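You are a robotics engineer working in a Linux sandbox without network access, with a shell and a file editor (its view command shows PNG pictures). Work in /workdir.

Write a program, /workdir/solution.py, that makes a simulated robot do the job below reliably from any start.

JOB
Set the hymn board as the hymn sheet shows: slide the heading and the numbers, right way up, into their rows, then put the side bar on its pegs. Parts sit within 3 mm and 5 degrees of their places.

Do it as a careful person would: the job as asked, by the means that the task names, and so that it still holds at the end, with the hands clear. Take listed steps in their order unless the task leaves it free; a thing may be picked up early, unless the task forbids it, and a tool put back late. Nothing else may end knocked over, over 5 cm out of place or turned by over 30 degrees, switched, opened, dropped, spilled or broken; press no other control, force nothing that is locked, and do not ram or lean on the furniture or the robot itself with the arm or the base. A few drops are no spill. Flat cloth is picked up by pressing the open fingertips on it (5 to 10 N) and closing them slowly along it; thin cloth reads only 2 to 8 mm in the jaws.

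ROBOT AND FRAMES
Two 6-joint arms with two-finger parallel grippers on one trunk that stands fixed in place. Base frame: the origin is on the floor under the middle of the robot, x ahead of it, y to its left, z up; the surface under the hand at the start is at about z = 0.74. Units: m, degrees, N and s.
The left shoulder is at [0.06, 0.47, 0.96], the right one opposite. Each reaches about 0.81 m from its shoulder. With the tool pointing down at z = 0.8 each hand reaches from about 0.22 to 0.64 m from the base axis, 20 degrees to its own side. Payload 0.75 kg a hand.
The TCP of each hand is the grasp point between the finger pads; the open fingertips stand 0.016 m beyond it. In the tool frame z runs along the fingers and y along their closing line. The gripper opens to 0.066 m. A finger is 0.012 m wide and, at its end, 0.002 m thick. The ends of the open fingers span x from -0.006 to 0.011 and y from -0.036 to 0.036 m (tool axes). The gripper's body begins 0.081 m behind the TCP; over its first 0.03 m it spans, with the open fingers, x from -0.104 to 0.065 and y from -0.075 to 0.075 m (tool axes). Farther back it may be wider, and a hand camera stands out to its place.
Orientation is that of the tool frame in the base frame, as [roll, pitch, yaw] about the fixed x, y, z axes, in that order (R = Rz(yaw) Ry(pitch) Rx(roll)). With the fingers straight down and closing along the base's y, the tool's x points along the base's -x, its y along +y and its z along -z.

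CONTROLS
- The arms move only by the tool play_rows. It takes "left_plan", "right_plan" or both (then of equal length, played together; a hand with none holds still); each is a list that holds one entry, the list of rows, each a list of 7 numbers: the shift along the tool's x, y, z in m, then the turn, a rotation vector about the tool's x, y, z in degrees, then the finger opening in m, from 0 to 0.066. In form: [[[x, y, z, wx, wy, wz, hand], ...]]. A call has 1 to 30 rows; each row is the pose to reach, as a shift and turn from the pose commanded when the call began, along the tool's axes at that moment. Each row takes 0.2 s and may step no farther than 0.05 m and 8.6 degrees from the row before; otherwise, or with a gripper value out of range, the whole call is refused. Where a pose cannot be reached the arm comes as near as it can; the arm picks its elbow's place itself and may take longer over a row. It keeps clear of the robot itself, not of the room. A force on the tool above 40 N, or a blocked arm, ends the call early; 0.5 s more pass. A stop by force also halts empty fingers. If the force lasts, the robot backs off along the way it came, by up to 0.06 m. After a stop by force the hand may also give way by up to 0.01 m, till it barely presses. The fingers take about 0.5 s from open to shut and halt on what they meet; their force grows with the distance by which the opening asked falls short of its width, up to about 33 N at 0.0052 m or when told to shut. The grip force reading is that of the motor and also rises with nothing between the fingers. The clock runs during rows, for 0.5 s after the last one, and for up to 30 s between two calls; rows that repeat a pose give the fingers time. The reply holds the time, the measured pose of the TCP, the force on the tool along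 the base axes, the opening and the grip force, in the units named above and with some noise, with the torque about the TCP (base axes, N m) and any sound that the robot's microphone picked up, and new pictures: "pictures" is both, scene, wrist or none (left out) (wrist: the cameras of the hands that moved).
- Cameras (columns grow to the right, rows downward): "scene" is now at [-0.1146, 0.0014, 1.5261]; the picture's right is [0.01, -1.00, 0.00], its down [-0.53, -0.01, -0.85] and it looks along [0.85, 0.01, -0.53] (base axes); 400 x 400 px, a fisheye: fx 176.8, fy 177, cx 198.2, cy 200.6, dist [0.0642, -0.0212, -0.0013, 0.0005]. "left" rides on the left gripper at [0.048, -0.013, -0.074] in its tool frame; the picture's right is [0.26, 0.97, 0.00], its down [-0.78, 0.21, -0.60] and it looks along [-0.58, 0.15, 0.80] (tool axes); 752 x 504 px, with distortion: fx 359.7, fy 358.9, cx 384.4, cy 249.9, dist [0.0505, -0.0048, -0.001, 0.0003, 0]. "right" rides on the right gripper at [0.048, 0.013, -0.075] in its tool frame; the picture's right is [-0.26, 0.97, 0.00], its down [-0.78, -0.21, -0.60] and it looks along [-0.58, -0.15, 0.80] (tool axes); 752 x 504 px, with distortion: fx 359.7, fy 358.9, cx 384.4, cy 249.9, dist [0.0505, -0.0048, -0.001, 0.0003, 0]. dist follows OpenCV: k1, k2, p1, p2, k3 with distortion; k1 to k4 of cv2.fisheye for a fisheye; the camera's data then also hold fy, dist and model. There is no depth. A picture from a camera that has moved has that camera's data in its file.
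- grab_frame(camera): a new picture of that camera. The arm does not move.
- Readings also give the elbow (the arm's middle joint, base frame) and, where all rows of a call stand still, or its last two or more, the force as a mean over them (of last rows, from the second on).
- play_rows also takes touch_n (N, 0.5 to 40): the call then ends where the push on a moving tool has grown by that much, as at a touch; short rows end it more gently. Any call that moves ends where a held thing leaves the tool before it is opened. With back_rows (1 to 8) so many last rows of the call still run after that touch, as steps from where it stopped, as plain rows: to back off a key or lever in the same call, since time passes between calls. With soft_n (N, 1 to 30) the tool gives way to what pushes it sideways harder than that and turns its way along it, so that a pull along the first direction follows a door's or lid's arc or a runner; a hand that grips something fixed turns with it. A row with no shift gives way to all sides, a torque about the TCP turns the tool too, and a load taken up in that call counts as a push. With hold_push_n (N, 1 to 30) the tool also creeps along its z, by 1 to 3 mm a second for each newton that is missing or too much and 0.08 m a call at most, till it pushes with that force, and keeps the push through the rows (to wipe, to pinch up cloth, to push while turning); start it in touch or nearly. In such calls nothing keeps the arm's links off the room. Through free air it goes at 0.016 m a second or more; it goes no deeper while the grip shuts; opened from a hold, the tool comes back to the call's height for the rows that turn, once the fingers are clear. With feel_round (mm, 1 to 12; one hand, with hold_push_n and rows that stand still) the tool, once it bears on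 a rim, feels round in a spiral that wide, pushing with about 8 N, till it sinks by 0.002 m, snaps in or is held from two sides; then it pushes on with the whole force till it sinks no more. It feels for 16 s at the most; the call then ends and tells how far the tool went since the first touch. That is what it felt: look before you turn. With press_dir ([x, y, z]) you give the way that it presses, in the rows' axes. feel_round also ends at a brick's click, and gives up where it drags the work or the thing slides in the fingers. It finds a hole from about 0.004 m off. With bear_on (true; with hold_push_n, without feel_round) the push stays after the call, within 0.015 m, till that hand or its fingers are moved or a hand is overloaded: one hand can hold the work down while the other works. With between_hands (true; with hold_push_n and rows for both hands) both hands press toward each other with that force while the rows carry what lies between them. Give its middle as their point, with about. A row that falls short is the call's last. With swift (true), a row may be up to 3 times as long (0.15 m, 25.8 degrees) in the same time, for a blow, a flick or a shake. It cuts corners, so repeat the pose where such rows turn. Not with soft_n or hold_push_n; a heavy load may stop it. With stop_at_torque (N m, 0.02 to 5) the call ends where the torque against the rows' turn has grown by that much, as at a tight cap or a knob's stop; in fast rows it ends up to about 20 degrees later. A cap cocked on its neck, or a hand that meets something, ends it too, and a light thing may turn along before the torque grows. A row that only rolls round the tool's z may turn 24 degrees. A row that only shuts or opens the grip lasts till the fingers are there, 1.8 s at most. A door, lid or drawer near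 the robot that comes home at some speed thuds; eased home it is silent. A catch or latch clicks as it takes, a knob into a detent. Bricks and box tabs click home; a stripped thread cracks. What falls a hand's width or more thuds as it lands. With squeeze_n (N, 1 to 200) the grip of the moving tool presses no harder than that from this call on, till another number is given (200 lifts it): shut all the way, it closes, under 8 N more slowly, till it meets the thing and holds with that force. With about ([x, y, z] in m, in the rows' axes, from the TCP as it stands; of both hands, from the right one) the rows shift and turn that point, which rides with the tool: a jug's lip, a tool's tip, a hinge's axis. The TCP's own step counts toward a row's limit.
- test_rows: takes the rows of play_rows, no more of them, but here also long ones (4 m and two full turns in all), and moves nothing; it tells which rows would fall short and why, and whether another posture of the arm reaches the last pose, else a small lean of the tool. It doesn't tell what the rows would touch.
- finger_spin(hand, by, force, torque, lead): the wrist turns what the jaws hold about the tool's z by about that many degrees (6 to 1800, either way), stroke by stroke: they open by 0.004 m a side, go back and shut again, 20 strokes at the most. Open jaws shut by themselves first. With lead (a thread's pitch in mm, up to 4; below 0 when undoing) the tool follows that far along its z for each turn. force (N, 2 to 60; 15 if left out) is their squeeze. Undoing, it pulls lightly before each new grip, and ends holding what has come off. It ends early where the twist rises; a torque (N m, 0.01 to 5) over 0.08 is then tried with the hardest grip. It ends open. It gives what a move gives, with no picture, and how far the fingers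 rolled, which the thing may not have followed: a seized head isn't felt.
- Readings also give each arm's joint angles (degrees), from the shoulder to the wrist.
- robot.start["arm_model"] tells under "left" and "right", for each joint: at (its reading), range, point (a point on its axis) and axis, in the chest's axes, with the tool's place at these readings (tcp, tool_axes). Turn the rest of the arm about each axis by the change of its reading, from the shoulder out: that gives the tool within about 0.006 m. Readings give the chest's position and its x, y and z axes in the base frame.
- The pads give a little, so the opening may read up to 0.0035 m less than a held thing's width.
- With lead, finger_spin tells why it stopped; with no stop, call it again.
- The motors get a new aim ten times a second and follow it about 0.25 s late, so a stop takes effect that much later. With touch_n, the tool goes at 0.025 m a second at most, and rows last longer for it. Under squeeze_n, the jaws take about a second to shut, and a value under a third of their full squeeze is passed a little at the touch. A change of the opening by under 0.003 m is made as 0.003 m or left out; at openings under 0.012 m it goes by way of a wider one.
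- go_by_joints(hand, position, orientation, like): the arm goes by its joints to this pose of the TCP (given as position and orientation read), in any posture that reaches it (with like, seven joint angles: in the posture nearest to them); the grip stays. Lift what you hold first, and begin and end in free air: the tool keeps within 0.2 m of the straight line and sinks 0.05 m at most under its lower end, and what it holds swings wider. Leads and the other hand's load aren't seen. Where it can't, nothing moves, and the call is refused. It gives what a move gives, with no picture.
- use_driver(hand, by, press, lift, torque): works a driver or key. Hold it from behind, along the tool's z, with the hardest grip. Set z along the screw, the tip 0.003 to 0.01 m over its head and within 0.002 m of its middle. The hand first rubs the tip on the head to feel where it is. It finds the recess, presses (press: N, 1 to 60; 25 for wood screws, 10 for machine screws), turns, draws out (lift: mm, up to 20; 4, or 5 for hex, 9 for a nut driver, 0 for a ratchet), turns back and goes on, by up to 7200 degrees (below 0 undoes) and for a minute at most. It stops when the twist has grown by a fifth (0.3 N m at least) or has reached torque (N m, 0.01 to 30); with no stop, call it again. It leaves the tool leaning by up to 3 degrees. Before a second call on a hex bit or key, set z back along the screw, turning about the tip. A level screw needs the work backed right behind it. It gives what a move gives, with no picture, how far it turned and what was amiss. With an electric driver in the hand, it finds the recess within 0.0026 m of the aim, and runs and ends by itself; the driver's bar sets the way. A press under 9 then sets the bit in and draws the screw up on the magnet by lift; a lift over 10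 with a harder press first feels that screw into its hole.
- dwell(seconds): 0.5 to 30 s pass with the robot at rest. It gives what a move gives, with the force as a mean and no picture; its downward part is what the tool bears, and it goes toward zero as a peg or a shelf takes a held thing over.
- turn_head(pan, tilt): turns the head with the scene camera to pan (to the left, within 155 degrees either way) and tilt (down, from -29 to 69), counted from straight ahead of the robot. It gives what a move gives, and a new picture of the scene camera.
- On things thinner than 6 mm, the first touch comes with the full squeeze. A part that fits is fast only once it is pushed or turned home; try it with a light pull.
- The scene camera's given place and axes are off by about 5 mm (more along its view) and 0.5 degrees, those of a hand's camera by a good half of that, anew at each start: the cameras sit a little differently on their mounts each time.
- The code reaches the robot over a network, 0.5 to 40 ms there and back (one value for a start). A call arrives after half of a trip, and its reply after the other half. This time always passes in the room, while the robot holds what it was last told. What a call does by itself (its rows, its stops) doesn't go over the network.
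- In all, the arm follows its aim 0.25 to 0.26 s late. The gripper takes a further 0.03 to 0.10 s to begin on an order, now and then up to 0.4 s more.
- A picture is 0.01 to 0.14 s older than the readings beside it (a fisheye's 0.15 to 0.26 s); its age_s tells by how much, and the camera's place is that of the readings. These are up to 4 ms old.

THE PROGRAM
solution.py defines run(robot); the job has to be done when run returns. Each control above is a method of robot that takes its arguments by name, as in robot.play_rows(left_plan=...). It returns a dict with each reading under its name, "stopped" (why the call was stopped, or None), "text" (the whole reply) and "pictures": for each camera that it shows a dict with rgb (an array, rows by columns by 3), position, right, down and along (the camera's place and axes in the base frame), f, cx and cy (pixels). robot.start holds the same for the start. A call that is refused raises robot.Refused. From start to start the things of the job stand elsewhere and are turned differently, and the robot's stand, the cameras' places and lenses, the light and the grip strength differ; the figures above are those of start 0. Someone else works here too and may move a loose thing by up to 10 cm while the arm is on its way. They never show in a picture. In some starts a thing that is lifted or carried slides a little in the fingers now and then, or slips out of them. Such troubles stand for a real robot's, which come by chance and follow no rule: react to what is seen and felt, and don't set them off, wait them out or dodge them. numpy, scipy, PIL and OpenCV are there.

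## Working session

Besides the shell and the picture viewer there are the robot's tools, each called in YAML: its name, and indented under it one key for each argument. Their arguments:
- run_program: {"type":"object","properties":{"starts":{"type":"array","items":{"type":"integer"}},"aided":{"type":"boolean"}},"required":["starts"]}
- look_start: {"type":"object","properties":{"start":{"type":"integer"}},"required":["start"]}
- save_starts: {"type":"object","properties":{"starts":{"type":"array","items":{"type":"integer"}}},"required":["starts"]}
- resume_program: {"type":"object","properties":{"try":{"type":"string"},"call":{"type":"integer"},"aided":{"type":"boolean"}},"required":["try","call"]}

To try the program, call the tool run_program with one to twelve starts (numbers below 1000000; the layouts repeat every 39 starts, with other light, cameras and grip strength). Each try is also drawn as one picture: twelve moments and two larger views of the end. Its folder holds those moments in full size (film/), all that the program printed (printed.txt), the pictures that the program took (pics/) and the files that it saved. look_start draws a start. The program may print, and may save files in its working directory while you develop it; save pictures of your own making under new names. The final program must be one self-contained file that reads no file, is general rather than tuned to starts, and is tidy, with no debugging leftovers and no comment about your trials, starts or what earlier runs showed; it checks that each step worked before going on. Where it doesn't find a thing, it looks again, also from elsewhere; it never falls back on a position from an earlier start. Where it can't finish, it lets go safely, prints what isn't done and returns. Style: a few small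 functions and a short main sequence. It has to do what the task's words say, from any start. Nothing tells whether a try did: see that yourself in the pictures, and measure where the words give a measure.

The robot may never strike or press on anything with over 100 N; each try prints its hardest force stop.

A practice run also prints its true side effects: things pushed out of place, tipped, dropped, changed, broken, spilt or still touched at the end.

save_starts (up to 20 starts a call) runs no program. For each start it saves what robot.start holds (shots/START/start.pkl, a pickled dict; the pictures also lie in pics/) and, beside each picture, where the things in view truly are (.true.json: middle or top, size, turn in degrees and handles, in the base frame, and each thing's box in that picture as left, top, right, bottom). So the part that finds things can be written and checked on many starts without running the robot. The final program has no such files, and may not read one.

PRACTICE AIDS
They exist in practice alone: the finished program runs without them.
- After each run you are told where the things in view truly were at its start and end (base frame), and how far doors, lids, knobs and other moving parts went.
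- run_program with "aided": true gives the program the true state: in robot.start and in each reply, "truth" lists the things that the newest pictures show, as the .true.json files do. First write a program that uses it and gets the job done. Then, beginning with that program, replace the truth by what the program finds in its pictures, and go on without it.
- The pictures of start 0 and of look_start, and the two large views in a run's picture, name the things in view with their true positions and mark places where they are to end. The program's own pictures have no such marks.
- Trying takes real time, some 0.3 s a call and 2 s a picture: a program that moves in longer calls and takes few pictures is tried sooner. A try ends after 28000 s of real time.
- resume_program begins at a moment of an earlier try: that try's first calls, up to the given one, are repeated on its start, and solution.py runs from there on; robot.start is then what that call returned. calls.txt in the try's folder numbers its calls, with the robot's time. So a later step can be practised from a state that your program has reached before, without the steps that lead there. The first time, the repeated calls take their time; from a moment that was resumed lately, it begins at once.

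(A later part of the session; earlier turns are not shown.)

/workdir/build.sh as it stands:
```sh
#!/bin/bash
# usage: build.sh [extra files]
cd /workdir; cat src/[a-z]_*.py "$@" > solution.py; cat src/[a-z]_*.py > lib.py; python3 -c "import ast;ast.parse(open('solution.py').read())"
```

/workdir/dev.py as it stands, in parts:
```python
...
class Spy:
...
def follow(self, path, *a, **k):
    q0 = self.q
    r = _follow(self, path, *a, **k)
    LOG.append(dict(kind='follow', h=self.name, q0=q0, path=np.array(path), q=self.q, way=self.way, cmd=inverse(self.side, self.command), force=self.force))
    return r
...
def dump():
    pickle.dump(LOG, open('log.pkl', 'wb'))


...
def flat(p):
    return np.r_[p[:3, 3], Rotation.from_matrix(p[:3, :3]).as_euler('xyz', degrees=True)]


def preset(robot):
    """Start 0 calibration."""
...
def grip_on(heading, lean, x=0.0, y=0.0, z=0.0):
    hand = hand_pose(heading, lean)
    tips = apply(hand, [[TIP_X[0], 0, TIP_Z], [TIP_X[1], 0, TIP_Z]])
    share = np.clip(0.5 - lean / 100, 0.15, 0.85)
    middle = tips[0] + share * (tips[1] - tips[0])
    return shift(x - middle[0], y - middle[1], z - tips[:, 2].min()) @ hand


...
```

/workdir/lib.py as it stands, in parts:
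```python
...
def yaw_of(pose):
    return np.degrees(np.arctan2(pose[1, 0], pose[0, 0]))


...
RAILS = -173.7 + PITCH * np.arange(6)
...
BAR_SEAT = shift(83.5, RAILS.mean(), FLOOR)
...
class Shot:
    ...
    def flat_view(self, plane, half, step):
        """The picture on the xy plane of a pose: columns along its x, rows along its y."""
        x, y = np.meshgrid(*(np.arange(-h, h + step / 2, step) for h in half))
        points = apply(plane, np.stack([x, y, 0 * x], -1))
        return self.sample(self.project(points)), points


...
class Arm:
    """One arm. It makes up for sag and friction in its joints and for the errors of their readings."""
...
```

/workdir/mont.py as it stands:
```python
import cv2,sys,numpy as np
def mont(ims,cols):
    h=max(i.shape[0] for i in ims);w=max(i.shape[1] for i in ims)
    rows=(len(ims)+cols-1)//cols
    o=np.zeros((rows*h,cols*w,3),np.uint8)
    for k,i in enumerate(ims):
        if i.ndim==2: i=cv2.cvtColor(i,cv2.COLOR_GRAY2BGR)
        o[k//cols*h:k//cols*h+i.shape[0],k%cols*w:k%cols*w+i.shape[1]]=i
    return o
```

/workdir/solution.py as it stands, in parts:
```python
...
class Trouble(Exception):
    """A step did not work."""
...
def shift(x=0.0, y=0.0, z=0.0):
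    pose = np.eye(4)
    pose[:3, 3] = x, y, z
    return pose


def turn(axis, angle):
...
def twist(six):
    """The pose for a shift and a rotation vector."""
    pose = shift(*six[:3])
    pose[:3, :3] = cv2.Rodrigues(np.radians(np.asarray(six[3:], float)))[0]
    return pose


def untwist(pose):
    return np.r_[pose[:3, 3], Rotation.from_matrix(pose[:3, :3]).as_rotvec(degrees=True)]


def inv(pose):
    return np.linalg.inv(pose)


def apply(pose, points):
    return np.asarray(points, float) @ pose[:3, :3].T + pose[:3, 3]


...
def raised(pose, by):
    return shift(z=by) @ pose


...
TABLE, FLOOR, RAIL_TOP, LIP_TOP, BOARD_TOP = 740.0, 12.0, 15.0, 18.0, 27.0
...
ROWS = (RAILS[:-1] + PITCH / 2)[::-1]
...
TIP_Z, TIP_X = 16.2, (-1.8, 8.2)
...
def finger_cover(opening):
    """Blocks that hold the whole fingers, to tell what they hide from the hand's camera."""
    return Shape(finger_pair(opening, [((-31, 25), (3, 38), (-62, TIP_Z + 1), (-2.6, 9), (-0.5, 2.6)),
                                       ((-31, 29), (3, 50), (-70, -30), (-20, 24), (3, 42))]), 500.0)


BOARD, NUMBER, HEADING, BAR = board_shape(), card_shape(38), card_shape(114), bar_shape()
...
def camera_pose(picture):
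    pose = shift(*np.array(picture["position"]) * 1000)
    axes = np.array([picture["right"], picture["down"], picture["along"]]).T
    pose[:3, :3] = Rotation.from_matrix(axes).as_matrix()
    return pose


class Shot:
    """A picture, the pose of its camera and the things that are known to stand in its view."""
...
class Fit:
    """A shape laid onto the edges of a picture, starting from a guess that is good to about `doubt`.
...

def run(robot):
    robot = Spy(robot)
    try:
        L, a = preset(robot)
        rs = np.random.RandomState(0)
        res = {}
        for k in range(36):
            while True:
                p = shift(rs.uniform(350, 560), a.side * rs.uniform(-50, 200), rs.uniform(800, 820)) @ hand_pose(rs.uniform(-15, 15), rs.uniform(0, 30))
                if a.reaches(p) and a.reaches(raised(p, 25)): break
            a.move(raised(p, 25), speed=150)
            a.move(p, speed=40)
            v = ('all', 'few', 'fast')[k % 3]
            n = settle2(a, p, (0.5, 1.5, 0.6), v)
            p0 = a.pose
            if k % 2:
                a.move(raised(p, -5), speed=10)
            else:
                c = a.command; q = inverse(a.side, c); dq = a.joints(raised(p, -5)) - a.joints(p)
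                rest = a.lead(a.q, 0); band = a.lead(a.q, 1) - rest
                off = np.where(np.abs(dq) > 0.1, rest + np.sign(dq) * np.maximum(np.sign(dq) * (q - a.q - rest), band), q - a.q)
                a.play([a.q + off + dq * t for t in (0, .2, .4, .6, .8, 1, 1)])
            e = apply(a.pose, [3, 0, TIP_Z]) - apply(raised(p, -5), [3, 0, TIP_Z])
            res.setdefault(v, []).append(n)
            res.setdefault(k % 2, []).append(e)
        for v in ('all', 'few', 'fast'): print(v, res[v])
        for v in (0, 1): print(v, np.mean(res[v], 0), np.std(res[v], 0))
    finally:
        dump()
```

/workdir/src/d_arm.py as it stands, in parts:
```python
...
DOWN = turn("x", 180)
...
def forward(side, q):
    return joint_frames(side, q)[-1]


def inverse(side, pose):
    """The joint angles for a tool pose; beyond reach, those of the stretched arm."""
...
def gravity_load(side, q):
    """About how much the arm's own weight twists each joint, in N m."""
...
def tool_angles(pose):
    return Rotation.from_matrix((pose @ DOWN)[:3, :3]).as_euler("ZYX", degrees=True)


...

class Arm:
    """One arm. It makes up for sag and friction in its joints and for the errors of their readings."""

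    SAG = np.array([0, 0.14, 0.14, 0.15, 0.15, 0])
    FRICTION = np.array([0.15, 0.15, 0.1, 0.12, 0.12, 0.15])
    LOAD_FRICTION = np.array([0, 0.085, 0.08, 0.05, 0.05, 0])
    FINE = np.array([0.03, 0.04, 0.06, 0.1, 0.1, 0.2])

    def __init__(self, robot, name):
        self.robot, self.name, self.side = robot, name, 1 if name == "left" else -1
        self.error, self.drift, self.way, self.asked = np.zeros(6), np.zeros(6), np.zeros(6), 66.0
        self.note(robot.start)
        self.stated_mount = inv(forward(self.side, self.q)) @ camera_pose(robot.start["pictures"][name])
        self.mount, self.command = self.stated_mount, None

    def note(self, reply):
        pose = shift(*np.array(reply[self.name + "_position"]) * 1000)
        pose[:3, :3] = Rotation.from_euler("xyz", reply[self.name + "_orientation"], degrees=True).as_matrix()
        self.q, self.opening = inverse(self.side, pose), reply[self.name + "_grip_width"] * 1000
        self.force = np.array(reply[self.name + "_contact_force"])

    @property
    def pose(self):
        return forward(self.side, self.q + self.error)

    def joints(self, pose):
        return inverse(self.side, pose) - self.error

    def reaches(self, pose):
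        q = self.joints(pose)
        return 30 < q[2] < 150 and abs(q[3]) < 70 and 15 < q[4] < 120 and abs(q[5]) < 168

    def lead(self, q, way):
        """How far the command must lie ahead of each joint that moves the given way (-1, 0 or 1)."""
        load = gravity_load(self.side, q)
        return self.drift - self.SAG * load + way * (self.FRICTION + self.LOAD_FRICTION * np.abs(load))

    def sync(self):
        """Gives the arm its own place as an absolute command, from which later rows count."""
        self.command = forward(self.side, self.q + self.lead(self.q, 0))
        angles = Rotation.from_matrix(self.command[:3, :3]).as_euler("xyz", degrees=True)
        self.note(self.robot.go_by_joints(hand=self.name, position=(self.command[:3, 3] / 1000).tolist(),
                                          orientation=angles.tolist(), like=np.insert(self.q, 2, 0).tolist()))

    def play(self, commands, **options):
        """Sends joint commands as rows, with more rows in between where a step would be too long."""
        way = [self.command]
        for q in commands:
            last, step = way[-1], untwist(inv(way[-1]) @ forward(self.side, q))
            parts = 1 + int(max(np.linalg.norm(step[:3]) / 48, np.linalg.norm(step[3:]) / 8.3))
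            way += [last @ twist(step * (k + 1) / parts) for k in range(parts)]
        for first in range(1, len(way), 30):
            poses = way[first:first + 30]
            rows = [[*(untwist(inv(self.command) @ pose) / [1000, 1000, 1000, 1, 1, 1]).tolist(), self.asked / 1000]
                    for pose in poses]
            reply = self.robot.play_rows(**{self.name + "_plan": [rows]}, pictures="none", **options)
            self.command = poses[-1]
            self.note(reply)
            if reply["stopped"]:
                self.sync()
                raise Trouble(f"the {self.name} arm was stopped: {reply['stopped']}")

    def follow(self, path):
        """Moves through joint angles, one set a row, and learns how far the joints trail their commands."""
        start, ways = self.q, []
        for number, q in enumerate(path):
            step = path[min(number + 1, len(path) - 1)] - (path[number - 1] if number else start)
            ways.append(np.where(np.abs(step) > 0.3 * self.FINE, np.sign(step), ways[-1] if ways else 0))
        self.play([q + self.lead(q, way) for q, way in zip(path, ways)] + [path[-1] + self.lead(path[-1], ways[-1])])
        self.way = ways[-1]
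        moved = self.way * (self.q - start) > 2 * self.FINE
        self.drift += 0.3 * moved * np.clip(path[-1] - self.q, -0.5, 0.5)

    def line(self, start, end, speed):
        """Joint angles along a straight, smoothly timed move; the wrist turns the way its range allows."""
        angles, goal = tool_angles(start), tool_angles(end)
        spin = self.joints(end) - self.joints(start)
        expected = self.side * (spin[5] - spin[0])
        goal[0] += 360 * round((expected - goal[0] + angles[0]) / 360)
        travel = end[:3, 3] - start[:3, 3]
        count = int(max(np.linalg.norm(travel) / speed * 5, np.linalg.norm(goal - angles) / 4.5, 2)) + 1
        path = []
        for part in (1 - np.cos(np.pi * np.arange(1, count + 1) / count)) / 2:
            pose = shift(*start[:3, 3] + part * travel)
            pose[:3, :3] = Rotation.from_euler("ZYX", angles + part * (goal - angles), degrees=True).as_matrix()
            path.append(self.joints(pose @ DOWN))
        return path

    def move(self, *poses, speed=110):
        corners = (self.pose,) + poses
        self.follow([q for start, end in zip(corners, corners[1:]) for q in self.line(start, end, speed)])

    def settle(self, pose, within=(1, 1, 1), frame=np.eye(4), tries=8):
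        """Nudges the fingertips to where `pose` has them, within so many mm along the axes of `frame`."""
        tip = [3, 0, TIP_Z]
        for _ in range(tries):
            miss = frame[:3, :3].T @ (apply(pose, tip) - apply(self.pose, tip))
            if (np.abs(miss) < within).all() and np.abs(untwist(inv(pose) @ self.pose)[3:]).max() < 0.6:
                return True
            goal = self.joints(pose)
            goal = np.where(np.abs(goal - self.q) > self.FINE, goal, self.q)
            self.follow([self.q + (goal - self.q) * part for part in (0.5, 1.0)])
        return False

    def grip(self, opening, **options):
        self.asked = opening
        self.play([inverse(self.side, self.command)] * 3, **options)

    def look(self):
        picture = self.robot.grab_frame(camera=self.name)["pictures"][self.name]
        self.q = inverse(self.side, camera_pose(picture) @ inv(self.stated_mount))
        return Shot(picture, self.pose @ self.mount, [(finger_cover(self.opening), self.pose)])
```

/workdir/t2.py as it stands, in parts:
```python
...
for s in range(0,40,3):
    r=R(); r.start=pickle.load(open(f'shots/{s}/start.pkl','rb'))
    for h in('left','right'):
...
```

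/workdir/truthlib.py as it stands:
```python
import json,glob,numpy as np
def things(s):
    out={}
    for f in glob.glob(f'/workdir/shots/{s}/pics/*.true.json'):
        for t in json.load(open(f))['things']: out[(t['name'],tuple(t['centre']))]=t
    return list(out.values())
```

```bash
cd /workdir && python3 - <<'E'
s=open('src/d_arm.py').read()
head=s[:s.index('class Arm:')]
s=head+'''class Arm:
    """One arm. It makes up for sag and friction in its joints and for the errors of their readings."""

    SAG = np.array([0, 0.155, 0.14, 0.15, 0.15, 0])
    FRICTION = np.array([0.15, 0.15, 0.1, 0.15, 0.15, 0.18])
    LOAD_FRICTION = np.array([0, 0.085, 0.08, 0.05, 0.05, 0])
    BULK = np.array([[x, y, z] for x in (-104, 65) for y in (-30, 30) for z in (-81, -111)]
                    + [[0, 75, -81], [0, -75, -81], [0, 58, -55], [0, -58, -55], [-22, 0, -45], [22, 0, -45]])

    def __init__(self, robot, name):
        self.robot, self.name, self.side = robot, name, 1 if name == "left" else -1
        self.error, self.drift, self.asked = np.zeros(6), np.zeros(6), 66.0
        self.note(robot.start)
        self.stated_mount = inv(forward(self.side, self.q)) @ camera_pose(robot.start["pictures"][name])
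        self.mount, self.command = self.stated_mount, None

    def note(self, reply):
        pose = shift(*np.array(reply[self.name + "_position"]) * 1000)
        pose[:3, :3] = Rotation.from_euler("xyz", reply[self.name + "_orientation"], degrees=True).as_matrix()
        self.q, self.opening = inverse(self.side, pose), reply[self.name + "_grip_width"] * 1000
        self.force = np.array(reply[self.name + "_contact_force"])

    @property
    def pose(self):
        return forward(self.side, self.q + self.error)

    def joints(self, pose):
        return inverse(self.side, pose) - self.error

    def reaches(self, pose):
        """Whether the joints allow the pose, with the hand clear of the robot's platform and of the work."""
        q, bulk = self.joints(pose), apply(pose, self.BULK)
        clear = (bulk[:, 2] > np.where(bulk[:, 0] < 198, 830, TABLE + BOARD_TOP + 8)).all()
        return clear and 30 < q[2] < 150 and abs(q[3]) < 70 and 15 < q[4] < 120 and abs(q[5]) < 168

    def lead(self, q, way):
        """How far the command must lie ahead of each joint that moves the given way (-1, 0 or 1)."""
        load = gravity_load(self.side, q)
        return self.drift - self.SAG * load + way * (self.FRICTION + self.LOAD_FRICTION * np.abs(load))

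    def sync(self):
        """Gives the arm its own place as an absolute command, from which later rows count."""
        self.command = forward(self.side, self.q + self.lead(self.q, 0))
        angles = Rotation.from_matrix(self.command[:3, :3]).as_euler("xyz", degrees=True)
        self.note(self.robot.go_by_joints(hand=self.name, position=(self.command[:3, 3] / 1000).tolist(),
                                          orientation=angles.tolist(), like=np.insert(self.q, 2, 0).tolist()))

    def play(self, commands, **options):
        """Sends joint commands as rows, with more rows in between where a step would be too long."""
        way = [self.command]
        for q in commands:
            last, step = way[-1], untwist(inv(way[-1]) @ forward(self.side, q))
            parts = 1 + int(max(np.linalg.norm(step[:3]) / 48, np.linalg.norm(step[3:]) / 8.3))
            way += [last @ twist(step * (k + 1) / parts) for k in range(parts)]
        for first in range(1, len(way), 30):
            poses = way[first:first + 30]
            rows = [[*(untwist(inv(self.command) @ pose) / [1000, 1000, 1000, 1, 1, 1]).tolist(), self.asked / 1000]
                    for pose in poses]
            reply = self.robot.play_rows(**{self.name + "_plan": [rows]}, pictures="none", **options)
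            self.command = poses[-1]
            self.note(reply)
            if reply["stopped"]:
                self.sync()
                raise Trouble(f"the {self.name} arm was stopped: {reply['stopped']}")

    def follow(self, path):
        """Moves through joint angles, one set a row; returns the way that each joint went last."""
        commands, way = [], np.zeros(6)
        for before, q, after in zip([self.q] + path, path, path[1:] + path[-1:]):
            way = np.where(np.abs(after - before) > 0.02, np.sign(after - before), way)
            commands.append(q + self.lead(q, way))
        self.play(commands + commands[-1:])
        return way

    def line(self, start, end, speed):
        """Joint angles along a straight, smoothly timed move; the wrist turns the way its range allows."""
        angles, goal = tool_angles(start), tool_angles(end)
        spin = self.joints(end) - self.joints(start)
        expected = self.side * (spin[5] - spin[0])
        goal[0] += 360 * round((expected - goal[0] + angles[0]) / 360)
        travel = end[:3, 3] - start[:3, 3]
        count = int(max(np.linalg.norm(travel) / speed * 5, np.linalg.norm(goal - angles) / 4.5, 2)) + 1
        path = []
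        for part in (1 - np.cos(np.pi * np.arange(1, count + 1) / count)) / 2:
            pose = shift(*start[:3, 3] + part * travel)
            pose[:3, :3] = Rotation.from_euler("ZYX", angles + part * (goal - angles), degrees=True).as_matrix()
            path.append(self.joints(pose @ DOWN))
        return path

    def slide(self, *poses, speed=30):
        """Moves through poses that may touch the work, or lie a little inside it."""
        corners = (self.pose,) + poses
        return self.follow([q for start, end in zip(corners, corners[1:]) for q in self.line(start, end, speed)])

    def move(self, *poses, speed=110):
        """Moves through free air, checks the arrival and learns how far the joints trail their commands."""
        for _ in range(2):
            start, way = self.q, self.slide(*poses, speed=speed)
            miss = self.joints(poses[-1]) - self.q
            if np.linalg.norm(poses[-1][:3, 3] - self.pose[:3, 3]) < 12 and np.abs(miss).max() < 4:
                self.drift += 0.15 * (way * (self.q - start) > 0.5) * np.clip(miss, -0.5, 0.5)
                return
            self.sync()
            poses = poses[-1:]
        raise Trouble(f"the {self.name} arm did not get where it was sent")

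    def settle(self, pose, within, frame, point=(3, 0, TIP_Z), tries=12):
        """Nudges a point of the tool to where `pose` has it, within so many mm along the axes of `frame`.

        The joints stick and slip, so each nudge moves as few of them as will do.
        """
        def miss_at(q):
            now = forward(self.side, q + self.error)
            return np.r_[frame[:3, :3].T @ (apply(pose, point) - apply(now, point)) / within,
                         untwist(inv(now) @ pose)[3:] / 0.7]

        for _ in range(tries):
            miss = miss_at(self.q)
            if np.abs(miss).max() < 1:
                return True
            slopes = np.stack([miss - miss_at(self.q + 0.1 * e) for e in np.eye(6)], 1) / 0.1
            choices = [np.linalg.lstsq(slopes * used, miss, rcond=None)[0] * used
                       for used in itertools.product((0, 1), repeat=6) if any(used)]
            nudge = min(choices, key=lambda c: np.sum((miss - slopes @ c) ** 2) + 0.35 * np.count_nonzero(c))
            way, command, rest = np.sign(nudge), inverse(self.side, self.command), self.q + self.lead(self.q, 0)
            slack = np.maximum(way * (command - rest), 0.7 * (self.lead(self.q, 1) - self.lead(self.q, 0)))
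            goal = np.where(way == 0, command, rest + way * (slack + np.maximum(np.abs(nudge), 0.06)))
            self.play([(command + goal) / 2, goal, goal])
        return np.abs(miss_at(self.q)).max() < 1

    def grip(self, opening, **options):
        self.asked = opening
        self.play([inverse(self.side, self.command)] * 4, **options)

    def look(self):
        picture = self.robot.grab_frame(camera=self.name)["pictures"][self.name]
        self.q = inverse(self.side, camera_pose(picture) @ inv(self.stated_mount))
        return Shot(picture, self.pose @ self.mount, [(finger_cover(self.opening), self.pose)])
'''
open('src/d_arm.py','w').write(s)
s=open('dev.py').read()
s=s.replace("way=self.way,","way=r,")
open('dev.py','w').write(s)
E
cat > x3.py <<'E'


def run(robot):
    robot = Spy(robot)
    try:
        L, a = preset(robot)
        for card, row, lean, push in ((shift(352.6, -120, 753) @ turn('z', -88.6), 4, 8, 45), (shift(434.2, -118, 753) @ turn('z', -87), 3, 25, 100), (shift(435, -186, 753) @ turn('z', -88), 2, 32, 45)):
            g = grip_on(90, lean)
            seat = shift(84, ROWS[row], FLOOR)
            print('reach', a.reaches(card @ g), a.reaches(a.board @ seat @ g))
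            a.asked = 52
            a.move(raised(card @ g, 60), raised(card @ g, 20))
            s = a.look('pre')
            f = Fit(s, NUMBER, card, (5, 5, .5, .2, .2, 3), 15); card = f.pose
            print('card', f.share, f.count, flat(card))
            a.move(raised(card @ g, 1), speed=30)
            n = robot.n
            print(a.settle(card @ g, (1.5, 1.5, 0.5), card), robot.n - n, flat(inv(card) @ a.pose @ inv(g)))
            a.grip(0, squeeze_n=8)
            print('opening', a.opening, flat(inv(card) @ a.pose @ inv(g)))
            s = a.look('shut')
            a.move(raised(a.pose, 40), speed=60)
            s = a.look('held')
            f = Fit(s, NUMBER, a.pose @ inv(g), (2, 3, 1.5, 5, 2, 2), 12)
            print('held', f.share, f.count, flat(g @ inv(a.pose) @ f.pose), a.opening)
            g = inv(f.pose) @ a.pose
            a.move(raised(a.board @ seat @ g, 40), raised(a.board @ seat @ g, 12))
            s, fb = see_board(a, [(NUMBER, a.pose @ inv(g))], 'over')
            f = Fit(s, NUMBER, a.pose @ inv(g), (2, 3, 1.5, 5, 2, 2), 8)
            print('over', fb.share, f.share, f.count, flat(g @ inv(a.pose) @ f.pose), flat(inv(a.board @ seat) @ f.pose))
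            g = inv(f.pose) @ a.pose
            a.slide(raised(a.board @ seat @ g, 5), speed=20)
            n = robot.n
            print(a.settle(raised(a.board @ seat @ g, 4), (1.5, 0.5, 1), a.board), robot.n - n, flat(inv(a.board @ seat) @ a.pose @ inv(g)))
            a.slide(raised(a.board @ seat @ g, -2), speed=10)
            print('down', flat(inv(a.board @ seat) @ a.pose @ inv(g)), a.force)
            s, fb = see_board(a, [(NUMBER, a.pose @ inv(g))], 'seated')
            f = Fit(s, NUMBER, a.pose @ inv(g), (2, 3, 1.5, 5, 2, 2), 8)
            print('seated', fb.share, f.share, flat(inv(a.board @ seat) @ f.pose))
            a.grip(43)
            s = a.look('open')
            f = Fit(s, NUMBER, f.pose, (2, 3, 1.5, 5, 2, 2), 8)
            print('open', a.opening, f.share, flat(inv(a.board @ seat) @ f.pose))
            a.slide(a.board @ seat @ shift(-push, 0, -1) @ g, speed=40)
            s, fb = see_board(a, [], 'pushed')
            print('pushed', flat(inv(a.board @ seat) @ a.pose @ inv(g)), flat(a.board), a.force)
            a.move(raised(a.pose, 40))
            a.look('up')
    finally:
        dump()
E
sed -i 's/^def run(robot):$/def run(robot):/' x3.py; ./build.sh dev.py x3.py; grep -c "def see_board" solution.py
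cat > vl.py <<'E'
import pickle,cv2,numpy as np,sys
from mont import mont
L=pickle.load(open(f'runs/{sys.argv[1]}/log.pkl','rb'))
P=[l for l in L if l['kind']=='look']
if len(sys.argv)==2: print([(i,l['tag'],l['n']) for i,l in enumerate(P)]); sys.exit()
idx=[int(a) for a in sys.argv[2].split(',')]; sc=float(sys.argv[3]) if len(sys.argv)>3 else .66; cols=int(sys.argv[4]) if len(sys.argv)>4 else 3
ims=[]
for i in idx:
    im=cv2.resize((255*(P[i]['pic']['rgb'][:,:,::-1]/255.)**.7).astype(np.uint8),None,fx=sc,fy=sc,interpolation=cv2.INTER_AREA)
    cv2.putText(im,f"{i} {P[i]['tag']} {P[i]['h'][0]}",(5,18),0,.6,(0,255,0),2); ims.append(im)
cv2.imwrite('v/a.png',mont(ims,cols))
E
```

```text
1
```

run_program:
  starts: [0]

```text
start 0: the program ran to its end; ended at 103 s after 82 calls; force stops 0; side effects: none; picture: runs/016_start0/film.png
truly, at the start (base frame, m): hymn board middle [0.448, 0.061, 0.754], turned -98.0 degrees; side bar middle [0.406, 0.461, 0.747], turned 85.0 degrees; number card middle [0.377, 0.265, 0.754], turned -87.0 degrees; number card middle [0.459, 0.333, 0.754], turned -91.0 degrees; number card middle [0.459, 0.265, 0.754], turned -91.0 degrees; number card middle [0.295, 0.333, 0.754], turned -92.0 degrees; number card middle [0.541, 0.333, 0.754], turned -89.0 degrees; number card middle [0.353, -0.191, 0.754], turned -91.0 degrees; number card middle [0.295, 0.265, 0.754], turned -90.0 degrees; number card middle [0.435, -0.19, 0.754], turned -88.0 degrees; number card middle [0.377, 0.333, 0.754], turned -90.0 degrees; number card middle [0.541, 0.265, 0.754], turned -91.0 degrees; number card middle [0.352, -0.123, 0.754], turned -89.0 degrees; number card middle [0.434, -0.122, 0.754], turned -87.0 degrees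; heading card middle [0.541, -0.154, 0.754], turned -88.0 degrees; card rest middle [0.476, -0.155, 0.746], turned -89.0 degrees
truly, at the end (base frame, m): hymn board middle [0.45, 0.065, 0.754], turned -99.0 degrees; side bar middle [0.406, 0.461, 0.747], turned 85.0 degrees; number card middle [0.377, 0.265, 0.754], turned -87.0 degrees; number card middle [0.459, 0.333, 0.754], turned -91.0 degrees; number card middle [0.459, 0.265, 0.754], turned -91.0 degrees; number card middle [0.295, 0.333, 0.754], turned -92.0 degrees; number card middle [0.541, 0.333, 0.754], turned -89.0 degrees; number card middle [0.353, -0.191, 0.754], turned -91.0 degrees; number card middle [0.295, 0.265, 0.754], turned -90.0 degrees; number card middle [0.423, 0.022, 0.754], turned -98.0 degrees; number card middle [0.377, 0.333, 0.754], turned -90.0 degrees; number card middle [0.541, 0.265, 0.754], turned -91.0 degrees; number card middle [0.303, 0.045, 0.754], turned -99.0 degrees; number card middle [0.367, 0.066, 0.754], turned -98.0 degrees; heading card middle [0.541, -0.154, 0.754], turned -88.0 degrees; card rest middle [0.476, -0.155, 0.746], turned -89.0 degrees
reach True True
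card 0.9880952380952381 166 [ 352.32 -120.13  752.33    0.05   -0.01  -88.58]
True 1 [-0.26  1.27  0.2   0.04  0.08 -0.26]
opening 37.400000000000006 [ 0.01  0.06 -1.39  0.04  0.08 -0.06]
held 0.9565217391304348 132 [-0.12 -0.04  1.91  0.29 -0.02 -0.04] 37.400000000000006
over 0.9514563106796117 0.8260869565217391 114 [ 0.06  0.13  0.49 -0.43 -0.87  0.02] [ 0.67 -1.29  9.66 -0.33 -1.01  0.01]
True 12 [ 0.61 -0.09  4.43  0.12 -0.11 -0.04]
down [-1.56  0.1   2.51  0.22  0.48  0.04] [-3.  -6.8  8.7]
seated 0.9313725490196079 0.6086956521739131 [-1.63  0.01  2.03  0.52  1.08 -0.03]
open 43.4 0.6488095238095238 [-1.17  1.39  0.93 -2.96 -1.48  1.12]
pushed [-45.46   1.17   2.54   0.04   0.14   0.23] [448.17  65.61 740.36   0.06  -0.11 -97.51] [ -4.7 -11.    4.9]
reach True True
card 0.9878048780487805 162 [ 434.56 -117.97  752.36    0.01   -0.03  -86.93]
True 5 [ 0.86  0.29  0.09 -0.06 -0.26 -0.1 ]
opening 37.400000000000006 [ 0.77  1.24  0.12  0.14 -0.17  0.04]
held 0.8872180451127819 118 [-0.16 -0.76  0.19  0.29  0.38  0.03] 37.400000000000006
over 0.8057142857142857 0.7209302325581395 93 [ 0.43  0.35  1.47  0.09 -0.16 -0.03] [ 3.73  0.12 10.   -0.2  -0.46 -0.18]
True 0 [ 1.13 -0.36  3.86  0.03 -0.3   0.08]
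down [-0.97  0.02  1.32  0.2   0.41 -0.2 ] [-4.2 -8.7  6.9]
seated 0.7515527950310559 0.5303030303030303 [-1.52 -0.05 -0.01 -0.23  0.34 -0.08]
open 43.4 0.9024390243902439 [-1.52 -0.3  -1.42 -0.64  0.65 -0.06]
pushed [-78.62   2.09   1.82   0.28  -0.06   0.69] [448.87  65.46 740.46  -0.05  -0.23 -98.12] [ -4.6 -15.4   3.5]
reach True True
card 0.9817073170731707 161 [ 435.79 -185.75  752.32   -0.     -0.02  -87.89]
True 0 [ 0.15 -0.74  0.35 -0.07 -0.06 -0.01]
opening 37.400000000000006 [-1.17  0.23  0.28  0.03  0.11  0.1 ]
held 0.916030534351145 120 [-0.14  0.05  0.08  0.29  0.08 -0.06] 37.400000000000006
over 0.5508021390374331 0.8549618320610687 112 [ 0.03 -0.05  0.56  0.32 -0.28 -0.04] [-0.51  0.26 12.04  0.14 -0.37 -0.  ]
True 2 [-0.49  0.12  3.06 -0.07  0.07  0.07]
down [-1.01  0.18  0.28  0.13  0.07  0.26] [-3.3 -8.4  6.6]
seated 0.4892086330935252 0.6153846153846154 [-1.12  0.31  0.07 -0.15  0.35  0.24]
open 43.4 0.7134146341463414 [-1.19  0.25 -0.8  -0.28  0.14  0.23]
pushed [-42.85   0.49   0.32   0.16   0.04   0.44] [449.08  66.88 740.68   0.25  -0.18 -98.01] [ -5.5 -11.6   3.5]
```

```bash
cd /workdir && python3 vl.py 016_start0 && python3 vl.py 016_start0 1,3,4,5,7,11,12,15,23
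```

```text
[(0, 'pre', 8), (1, 'shut', 12), (2, 'held', 14), (3, 'over', 16), (4, 'seated', 31), (5, 'open', 33), (6, 'pushed', 35), (7, 'up', 37), (8, 'pre', 39), (9, 'shut', 47), (10, 'held', 49), (11, 'over', 51), (12, 'seated', 54), (13, 'open', 56), (14, 'pushed', 58), (15, 'up', 62), (16, 'pre', 64), (17, 'shut', 67), (18, 'held', 69), (19, 'over', 71), (20, 'seated', 76), (21, 'open', 78), (22, 'pushed', 80), (23, 'up', 82)]
```

View /workdir/v/a.png

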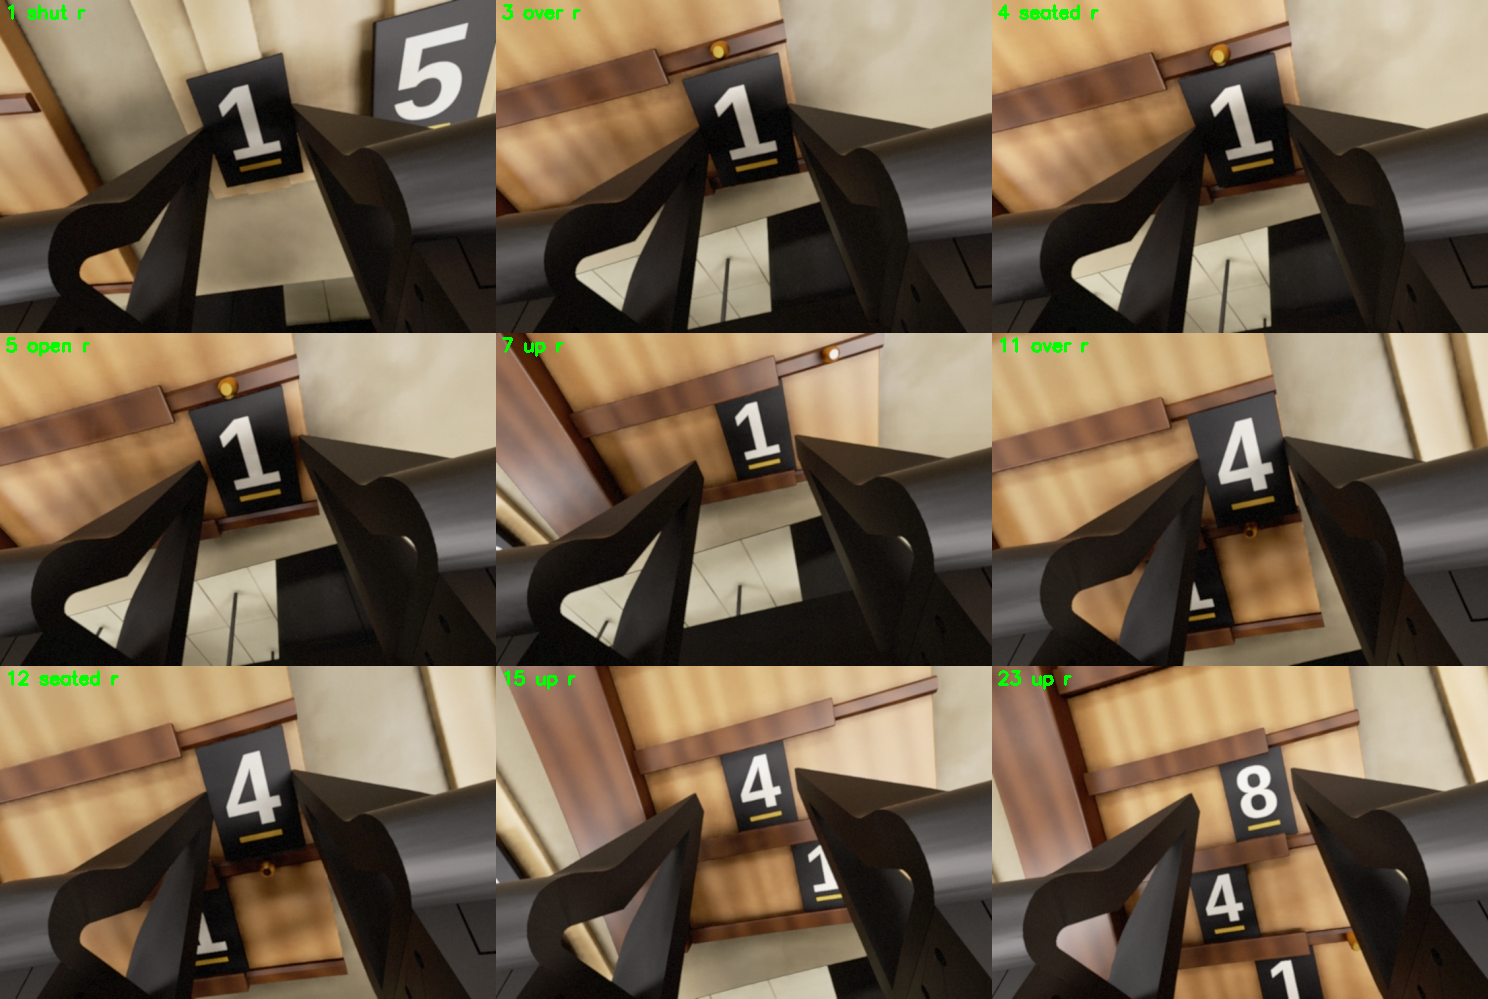

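```bash
cd /workdir && cat > feas.py <<'E'
from lib import *
from truthlib import things
import pickle,sys,time
exec(open('dev.py').read().split('def grip_on')[1].join(['def grip_on','']).split('def see_board')[0])
class R: pass
r=R(); r.start=pickle.load(open('shots/0/start.pkl','rb'))
arms=[Arm(r,'left'),Arm(r,'right')]
def P(t): return shift(t['centre'][0]*1000,t['centre'][1]*1000,t['foot_top_z'][0]*1000)@turn('z',t['yaw'])
LE=[-40,-32,-24,-16,-8,0,8,16,24,31]
W=[grip_on(h,l) for h in(90,-90) for l in LE]
H=[grip_on(h,l) for h in(0,180) for l in LE]
HH=[grip_on(h,l,30) for h in(0,180) for l in LE]
BG=[grip_on(h,l,0,y,6) for h in(90,-90) for l in LE for y in (0,)]
def ok(pose,G): return np.array([[a.reaches(pose@g) and a.reaches(raised(pose@g,25)) for g in G] for a in arms])
def legs(start,goal,G,Gf,relays):
    s=ok(start,G); g=ok(goal,G); g[:,len(Gf):]=False
    if not s.any(): return 'P'
    if not g.any(): return 'G'
    if (s&g).any(): return '1'
    A=[x for x in relays if (x&s).any()]
    if any((x&g).any() for x in A): return '2'
    s2=np.any(A,0) if A else s
    if any((x&g).any() and (x&s2).any() for x in relays): return '3'
    return 'X'
def layout(s):
    T=things(s); B=P([t for t in T if t['name']=='hymn board'][0])
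    C=[P(t) for t in T if t['name']=='number card']
    Lc=[c for c in C if c[1,3]>B[1,3]]; Rc=[c for c in C if c[1,3]<B[1,3]]
    def order(cs):
        ax=np.linalg.svd(np.array([c[:2,3] for c in cs])-np.mean([c[:2,3] for c in cs],0))[2]
        a=np.mean([c[:2,1] for c in cs],0); cs=sorted(cs,key=lambda c:c[:2,3]@a)
        return [c for k in range(0,len(cs),2) for c in sorted(cs[k:k+2],key=lambda c:-c[1,3])]
    return B,list(zip('23214735',order(Lc)))+list(zip('1548',order(Rc))),P([t for t in T if t['name']=='heading card'][0]),P([t for t in T if t['name']=='side bar'][0])
if __name__=='__main__':
  for s in range(39):
    B0,C,Hd,Bar=layout(s)
    for pull in (0,45,90,135):
        B=shift(-pull)@B0
        rel=[B@shift(x,y,18)@turn('z',a) for y in RAILS for x in(-35,0,25,45) for a in(0,180)]+[B@shift(-83.5,y,27)@turn('z',a) for y in ROWS for a in(0,180)]
        rn=[ok(p,W+H) for p in rel]
        rows=[1,1,1,2,2,2,3,3,3,4,4,4]; digits='147235382514'
        res=[[legs(c,B@shift(84,ROWS[r],12),W+H,W,rn) if d==e else '-' for d,c in C] for r,e in zip(rows,digits)]
        cost=np.array([[{'1':1,'2':2,'3':3,'-':999}.get(x,20) for x in row] for row in res]); i,j=linear_sum_assignment(cost)
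        out=''.join(res[a][b] for a,b in zip(i,j))
        rh=[ok(B@shift(x,y,18)@turn('z',a),HH) for y in RAILS for x in(0,20) for a in(0,180)]
        h=legs(Hd,B@shift(112,ROWS[0],12),HH,HH,rh)
        rb=[ok(B@shift(x,y,18),BG) for y in(-140,-100,-60,-20) for x in(-30,0,25,50)]
        b=min(legs(Bar@turn('z',a),B@BAR_SEAT,BG,BG,rb) for a in(0,180))
        D=[grip_on(hd,l) for hd in range(0,360,20) for l in (-44,-30,0,31)]
        dr=''.join('1' if (ok(B@shift(94,y,15),D)&ok(B@shift(44,y,15),D)).any() else 'X' for y in ROWS)
        print(s,B0[:2,3].round(),round(yaw_of(B0)),'pull',pull,out,'head',h,'bar',b,'drag',dr,flush=True)
        if all(c in '123' for c in out+h+b+dr): break
E
time python3 feas.py
```

```text
0 [448.  61.] -98 pull 0 111111111111 head 1 bar 1 drag 11111
1 [431.  46.] -84 pull 0 112111111111 head 1 bar 1 drag 11111
2 [524. -62.] -86 pull 0 112221212222 head G bar 2 drag 11111
2 [524. -62.] -86 pull 45 112221212222 head 1 bar 2 drag 11111
3 [391.  27.] -89 pull 0 111111111111 head 1 bar 1 drag 11111
4 [434.  39.] -87 pull 0 112111111111 head 1 bar 1 drag 11111
5 [529.  98.] 95 pull 0 111111121222 head P bar 1 drag 11111
5 [529.  98.] 95 pull 45 111111121222 head P bar 1 drag 11111
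5 [529.  98.] 95 pull 90 111111121222 head P bar 1 drag 11111
5 [529.  98.] 95 pull 135 111111121222 head P bar 1 drag 11111
6 [436. 141.] -88 pull 0 111111111111 head 1 bar 1 drag 11111
7 [457. 115.] -90 pull 0 111111111111 head 1 bar 1 drag 11111
8 [449. -48.] -84 pull 0 112221212222 head 1 bar 2 drag 11111
9 [583.  61.] -90 pull 0 GGG222111111 head P bar 2 drag XX111
9 [583.  61.] -90 pull 45 222211111111 head P bar 2 drag X1111
9 [583.  61.] -90 pull 90 112111111111 head P bar 1 drag 11111
9 [583.  61.] -90 pull 135 111111111111 head P bar 1 drag 11111
10 [469.  50.] -89 pull 0 112111111111 head 1 bar 1 drag 11111
11 [483. -60.] -92 pull 0 112221212222 head 1 bar 2 drag 11111
12 [456. -28.] -92 pull 0 112221212222 head 1 bar 2 drag 11111
13 [550. -44.] -86 pull 0 112221212222 head G bar 2 drag 11111
13 [550. -44.] -86 pull 45 112221212222 head 1 bar 2 drag 11111
14 [500. 154.] -83 pull 0 111111111111 head G bar 1 drag 11111
14 [500. 154.] -83 pull 45 111111111111 head 3 bar 1 drag 11111
15 [451. -50.] -87 pull 0 112221212222 head 1 bar 2 drag 11111
16 [558. 122.] -89 pull 0 122211111111 head G bar 1 drag X1111
16 [558. 122.] -89 pull 45 111111111111 head G bar 1 drag 11111
16 [558. 122.] -89 pull 90 111111111111 head G bar 1 drag 11111
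16 [558. 122.] -89 pull 135 111111111111 head 1 bar 1 drag 11111
17 [432.  58.] 86 pull 0 111111121212 head 2 bar 1 drag 11111
18 [431.  67.] -89 pull 0 111111111111 head 1 bar 1 drag 11111
19 [438. 112.] -95 pull 0 111111111111 head 1 bar 1 drag 11111
20 [535.  46.] -85 pull 0 112221112111 head G bar 2 drag X1111
20 [535.  46.] -85 pull 45 112211111111 head G bar 2 drag 11111
20 [535.  46.] -85 pull 90 112111111111 head 1 bar 1 drag 11111
21 [479.  58.] -85 pull 0 112211111111 head G bar 1 drag 11111
21 [479.  58.] -85 pull 45 112111111111 head 1 bar 1 drag 11111
22 [453. -24.] -89 pull 0 112221212222 head 1 bar 2 drag 11111
23 [500.   7.] -89 pull 0 112221112111 head 1 bar 2 drag 11111
24 [372.  61.] -87 pull 0 111111111111 head 1 bar 1 drag 11111
25 [434.   7.] -84 pull 0 112221212111 head 1 bar 2 drag 11111
26 [527.  18.] -90 pull 0 112221112111 head G bar 2 drag 11111
26 [527.  18.] -90 pull 45 112221111111 head 1 bar 2 drag 11111
27 [529. 108.] -84 pull 0 122211111111 head G bar 1 drag 11111
27 [529. 108.] -84 pull 45 111111111111 head G bar 1 drag 11111
27 [529. 108.] -84 pull 90 111111111111 head G bar 1 drag 11111
27 [529. 108.] -84 pull 135 111111111111 head 1 bar 1 drag 11111
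28 [526.  43.] -90 pull 0 112221111111 head G bar 2 drag 11111
28 [526.  43.] -90 pull 45 112111111111 head 1 bar 1 drag 11111
29 [454. 120.] -87 pull 0 111111111111 head G bar 1 drag 11111
29 [454. 120.] -87 pull 45 111111111111 head 1 bar 1 drag 11111
30 [550. 117.] -89 pull 0 122211111111 head G bar 1 drag X1111
30 [550. 117.] -89 pull 45 111111111111 head G bar 1 drag 11111
30 [550. 117.] -89 pull 90 111111111111 head 1 bar 1 drag 11111
31 [494. -23.] -91 pull 0 112221212122 head 1 bar 2 drag 11111
32 [526.  95.] -86 pull 0 GGG111111111 head G bar 1 drag 11111
32 [526.  95.] -86 pull 45 111111111111 head G bar 1 drag 11111
32 [526.  95.] -86 pull 90 111111111111 head 1 bar 1 drag 11111
33 [501.  70.] -89 pull 0 112111111111 head G bar 1 drag 11111
33 [501.  70.] -89 pull 45 111111111111 head 1 bar 1 drag 11111
34 [477.  22.] -86 pull 0 112221112111 head 1 bar 2 drag 11111
35 [417. 151.] -90 pull 0 111111111111 head 1 bar 1 drag 11111
36 [447. -12.] -91 pull 0 112221112111 head 1 bar 2 drag 11111
37 [474.  63.] -92 pull 0 111111111111 head 1 bar 1 drag 11111
38 [549.  -4.] -92 pull 0 112221212111 head G bar 2 drag 11111
38 [549.  -4.] -92 pull 45 112221112111 head 1 bar 2 drag 11111
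real	1m8.224s
user	1m7.946s
sys	0m0.111s
```

```bash
cd /workdir && cat > t6.py <<'E'
from feas import *
def box(p,w,h): return apply(p,[[x*w/2,y*h/2,0] for x in(-1,1) for y in(-1,1)])
ims=[]
for s in range(39):
    B,C,Hd,Bar=layout(s)
    Lc=np.array([c[:3,3] for d,c in C[:8]]); ax=Lc[6:].mean(0)-Lc[:2].mean(0); Lr=shift(*Lc.mean(0))@turn('z',np.degrees(np.arctan2(ax[1],ax[0]))-90)
    Rc=np.array([c[:3,3] for d,c in C[8:]]); ax=Hd[:3,3]-Rc[:2].mean(0); Rr=shift(*Rc[:2].mean(0))@turn('z',np.degrees(np.arctan2(ax[1],ax[0]))-90)@shift(0,123)
    b,l,r,ba=box(B,216,355),box(Lr,132,324),box(Rr,132,324),box(Bar,49,313)
    print(s,'gapL',round(l[:,1].min()-b[:,1].max()),'gapR',round(b[:,1].min()-r[:,1].max()),'bar-rest',round(ba[:,1].min()-l[:,1].max()),'near x',[round(v[:,0].min()) for v in(b,l,r,ba)],'yaws',[round(yaw_of(v)) for v in(B,Lr,Rr,Bar)],'head',Hd[:2,3].round())
    if s in(9,16,13,27,30,2,24,5):
        st=pickle.load(open(f'shots/{s}/start.pkl','rb')); p=st['pictures']['scene']; sh=Shot(p,camera_pose(p)); sh.image=p['rgb'].astype(np.float32)
        im,_=sh.flat_view(shift(500,100,740)@turn('z',90)@turn('x',180),(760,380),2); im=np.ascontiguousarray(im[::-1,::-1,::-1]).astype(np.uint8)
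        for x in range(200,900,100): im[int((880-x)/2),::6]=(0,255,0)
        cv2.putText(im,str(s),(5,25),0,.8,(0,0,255),2); ims.append(im)
from mont import mont
cv2.imwrite('v/a.png',mont(ims,2))
print(r.shape, pickle.load(open('shots/0/start.pkl','rb'))['arm_model']['left'])
E
python3 t6.py | cut -c1-900
```

```text
0 gapL 40 gapR 16 bar-rest 58 near x [257, 256, 312, 248] yaws [-98, -90, -89, 85] head [ 541. -154.]
1 gapL 18 gapR 31 bar-rest 21 near x [243, 247, 253, 281] yaws [-84, -87, -103, -91] head [ 490. -228.]
2 gapL 26 gapR 47 bar-rest 31 near x [339, 355, 348, 406] yaws [-86, -94, -87, -105] head [ 579. -300.]
3 gapL 24 gapR 92 bar-rest 23 near x [212, 212, 216, 204] yaws [-89, -90, -97, 75] head [ 450. -270.]
4 gapL 22 gapR 24 bar-rest 55 near x [251, 266, 266, 250] yaws [-87, -90, -85, -101] head [ 499. -176.]
5 gapL 43 gapR 22 bar-rest 21 near x [343, 347, 384, 417] yaws [95, -89, -84, -84] head [ 617. -123.]
6 gapL 55 gapR 15 bar-rest 73 near x [255, 304, 296, 326] yaws [-88, -90, -97, -90] head [530. -80.]
7 gapL 27 gapR 35 bar-rest 26 near x [280, 241, 256, 301] yaws [-90, -91, -88, -98] head [485. -97.]
8 gapL 22 gapR 24 bar-rest 41 near x [261, 263, 281, 291] yaws [-84, -94, -78, -101] head [ 517. -282.]
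9 gapL 17 gapR 45 bar-rest 18 near x [406, 423, 398, 463] yaws [-90, -85, -75, -95] head [ 635. -180.]
10 gapL 20 gapR 36 bar-rest 107 near x [290, 302, 306, 323] yaws [-89, -90, -72, 87] head [ 543. -190.]
11 gapL 40 gapR 30 bar-rest 48 near x [302, 343, 365, 325] yaws [-92, -90, -102, -104] head [ 601. -315.]
12 gapL 44 gapR 61 bar-rest 19 near x [275, 240, 294, 244] yaws [-92, -96, -80, 78] head [ 530. -285.]
13 gapL 48 gapR 56 bar-rest 16 near x [365, 393, 405, 365] yaws [-86, -101, -89, -86] head [ 634. -288.]
14 gapL 26 gapR 57 bar-rest 80 near x [311, 317, 377, 350] yaws [-83, -90, -90, 93] head [605. -99.]
15 gapL 43 gapR 41 bar-rest 64 near x [268, 298, 241, 274] yaws [-87, -91, -88, 83] head [ 470. -277.]
16 gapL 30 gapR 39 bar-rest 61 near x [379, 376, 372, 421] yaws [-89, -89, -104, -93] head [ 609. -148.]
17 gapL 63 gapR 24 bar-rest 69 near x [247, 279, 276, 248] yaws [86, -88, -100, -88] head [ 512. -191.]
18 gapL 32 gapR 47 bar-rest 60 near x [252, 275, 285, 260] yaws [-89, -92, -83, -93] head [ 520. -168.]
19 gapL 22 gapR 26 bar-rest 78 near x [252, 251, 346, 270] yaws [-95, -87, -90, 91] head [ 573. -103.]
20 gapL 39 gapR 49 bar-rest 26 near x [349, 369, 385, 411] yaws [-85, -92, -94, -77] head [ 617. -209.]
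21 gapL 15 gapR 81 bar-rest 51 near x [293, 321, 304, 324] yaws [-85, -98, -89, 86] head [ 532. -213.]
22 gapL 44 gapR 27 bar-rest 43 near x [274, 238, 261, 272] yaws [-89, -91, -96, -111] head [ 494. -251.]
23 gapL 23 gapR 68 bar-rest 48 near x [321, 302, 341, 346] yaws [-89, -84, -81, -94] head [ 576. -252.]
24 gapL 15 gapR 37 bar-rest 66 near x [189, 239, 209, 222] yaws [-87, -89, -105, 90] head [ 446. -216.]
25 gapL 35 gapR 60 bar-rest 32 near x [246, 257, 268, 314] yaws [-84, -91, -88, 105] head [ 498. -249.]
26 gapL 26 gapR 60 bar-rest 32 near x [350, 396, 366, 390] yaws [-90, -88, -102, -104] head [ 603. -261.]
27 gapL 32 gapR 16 bar-rest 16 near x [341, 349, 381, 376] yaws [-84, -90, -109, -84] head [ 618. -169.]
28 gapL 16 gapR 44 bar-rest 21 near x [348, 373, 343, 379] yaws [-90, -87, -101, -102] head [ 579. -218.]
29 gapL 26 gapR 53 bar-rest 31 near x [271, 244, 271, 247] yaws [-87, -88, -98, -73] head [ 506. -149.]
30 gapL 23 gapR 28 bar-rest 29 near x [371, 344, 404, 386] yaws [-89, -87, -107, -90] head [ 641. -151.]
31 gapL 16 gapR 68 bar-rest 26 near x [315, 304, 349, 292] yaws [-91, -93, -85, -101] head [ 582. -275.]
32 gapL 20 gapR 28 bar-rest 22 near x [341, 391, 370, 418] yaws [-86, -94, -98, -104] head [ 604. -150.]
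33 gapL 25 gapR 16 bar-rest 18 near x [322, 343, 312, 294] yaws [-89, -88, -86, -108] head [ 544. -130.]
34 gapL 23 gapR 45 bar-rest 47 near x [292, 300, 338, 369] yaws [-86, -89, -77, -84] head [ 575. -229.]
35 gapL 20 gapR 19 bar-rest 20 near x [240, 296, 271, 251] yaws [-90, -83, -95, -85] head [503. -60.]
36 gapL 52 gapR 19 bar-rest 37 near x [268, 311, 291, 291] yaws [-91, -90, -103, -103] head [ 527. -259.]
37 gapL 24 gapR 69 bar-rest 15 near x [293, 335, 325, 298] yaws [-92, -86, -96, -107] head [ 558. -210.]
38 gapL 60 gapR 19 bar-rest 21 near x [368, 370, 346, 412] yaws [-92, -88, -89, 75] head [ 575. -205.]
(4, 3) {'at': [24.2, 2.59, 0.0, 83.06, -0.07, 95.31, 24.07], 'range': [[-175.0, 175.0], [-104.0, 70.0], [0.0, 0.0], [2.0, 178.0], [-175.0, 175.0], [-105.0, 126.0], [-175.0, 175.0]], 'point': [[0.06, 0.47, -0.0481], [0.06, 0.47, 0.0], [0.06, 0.47, 0.0], [0.1266, 0.4401, 0.297], [0.3085, 0.3583, 0.3122], [0.3995, 0.3174, 0.3198], [0.3979, 0.3183, 0.215]], 'axis': [[0.0, 0.0, -1.0], [0.4099, 0.9121, 0.0], [0.0, 0.0, 0.0], [0.4099, 0.9121, 0.0], [-0.9095, 0.4087, -0.0759], [0.4098, 0.9122, 0.0013], [0.0148, -0.0081, 0.9999]], 'slides': [False, False, False, False, False, False, False], 'tcp': [0.3966, 0.3191, 0.12], 'tool_axes': [[-0.9999, 0.0012, 0.014], [0.0014, 1.0, 0.008], [-0.014, 0.0081, -0.9999]]}
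```

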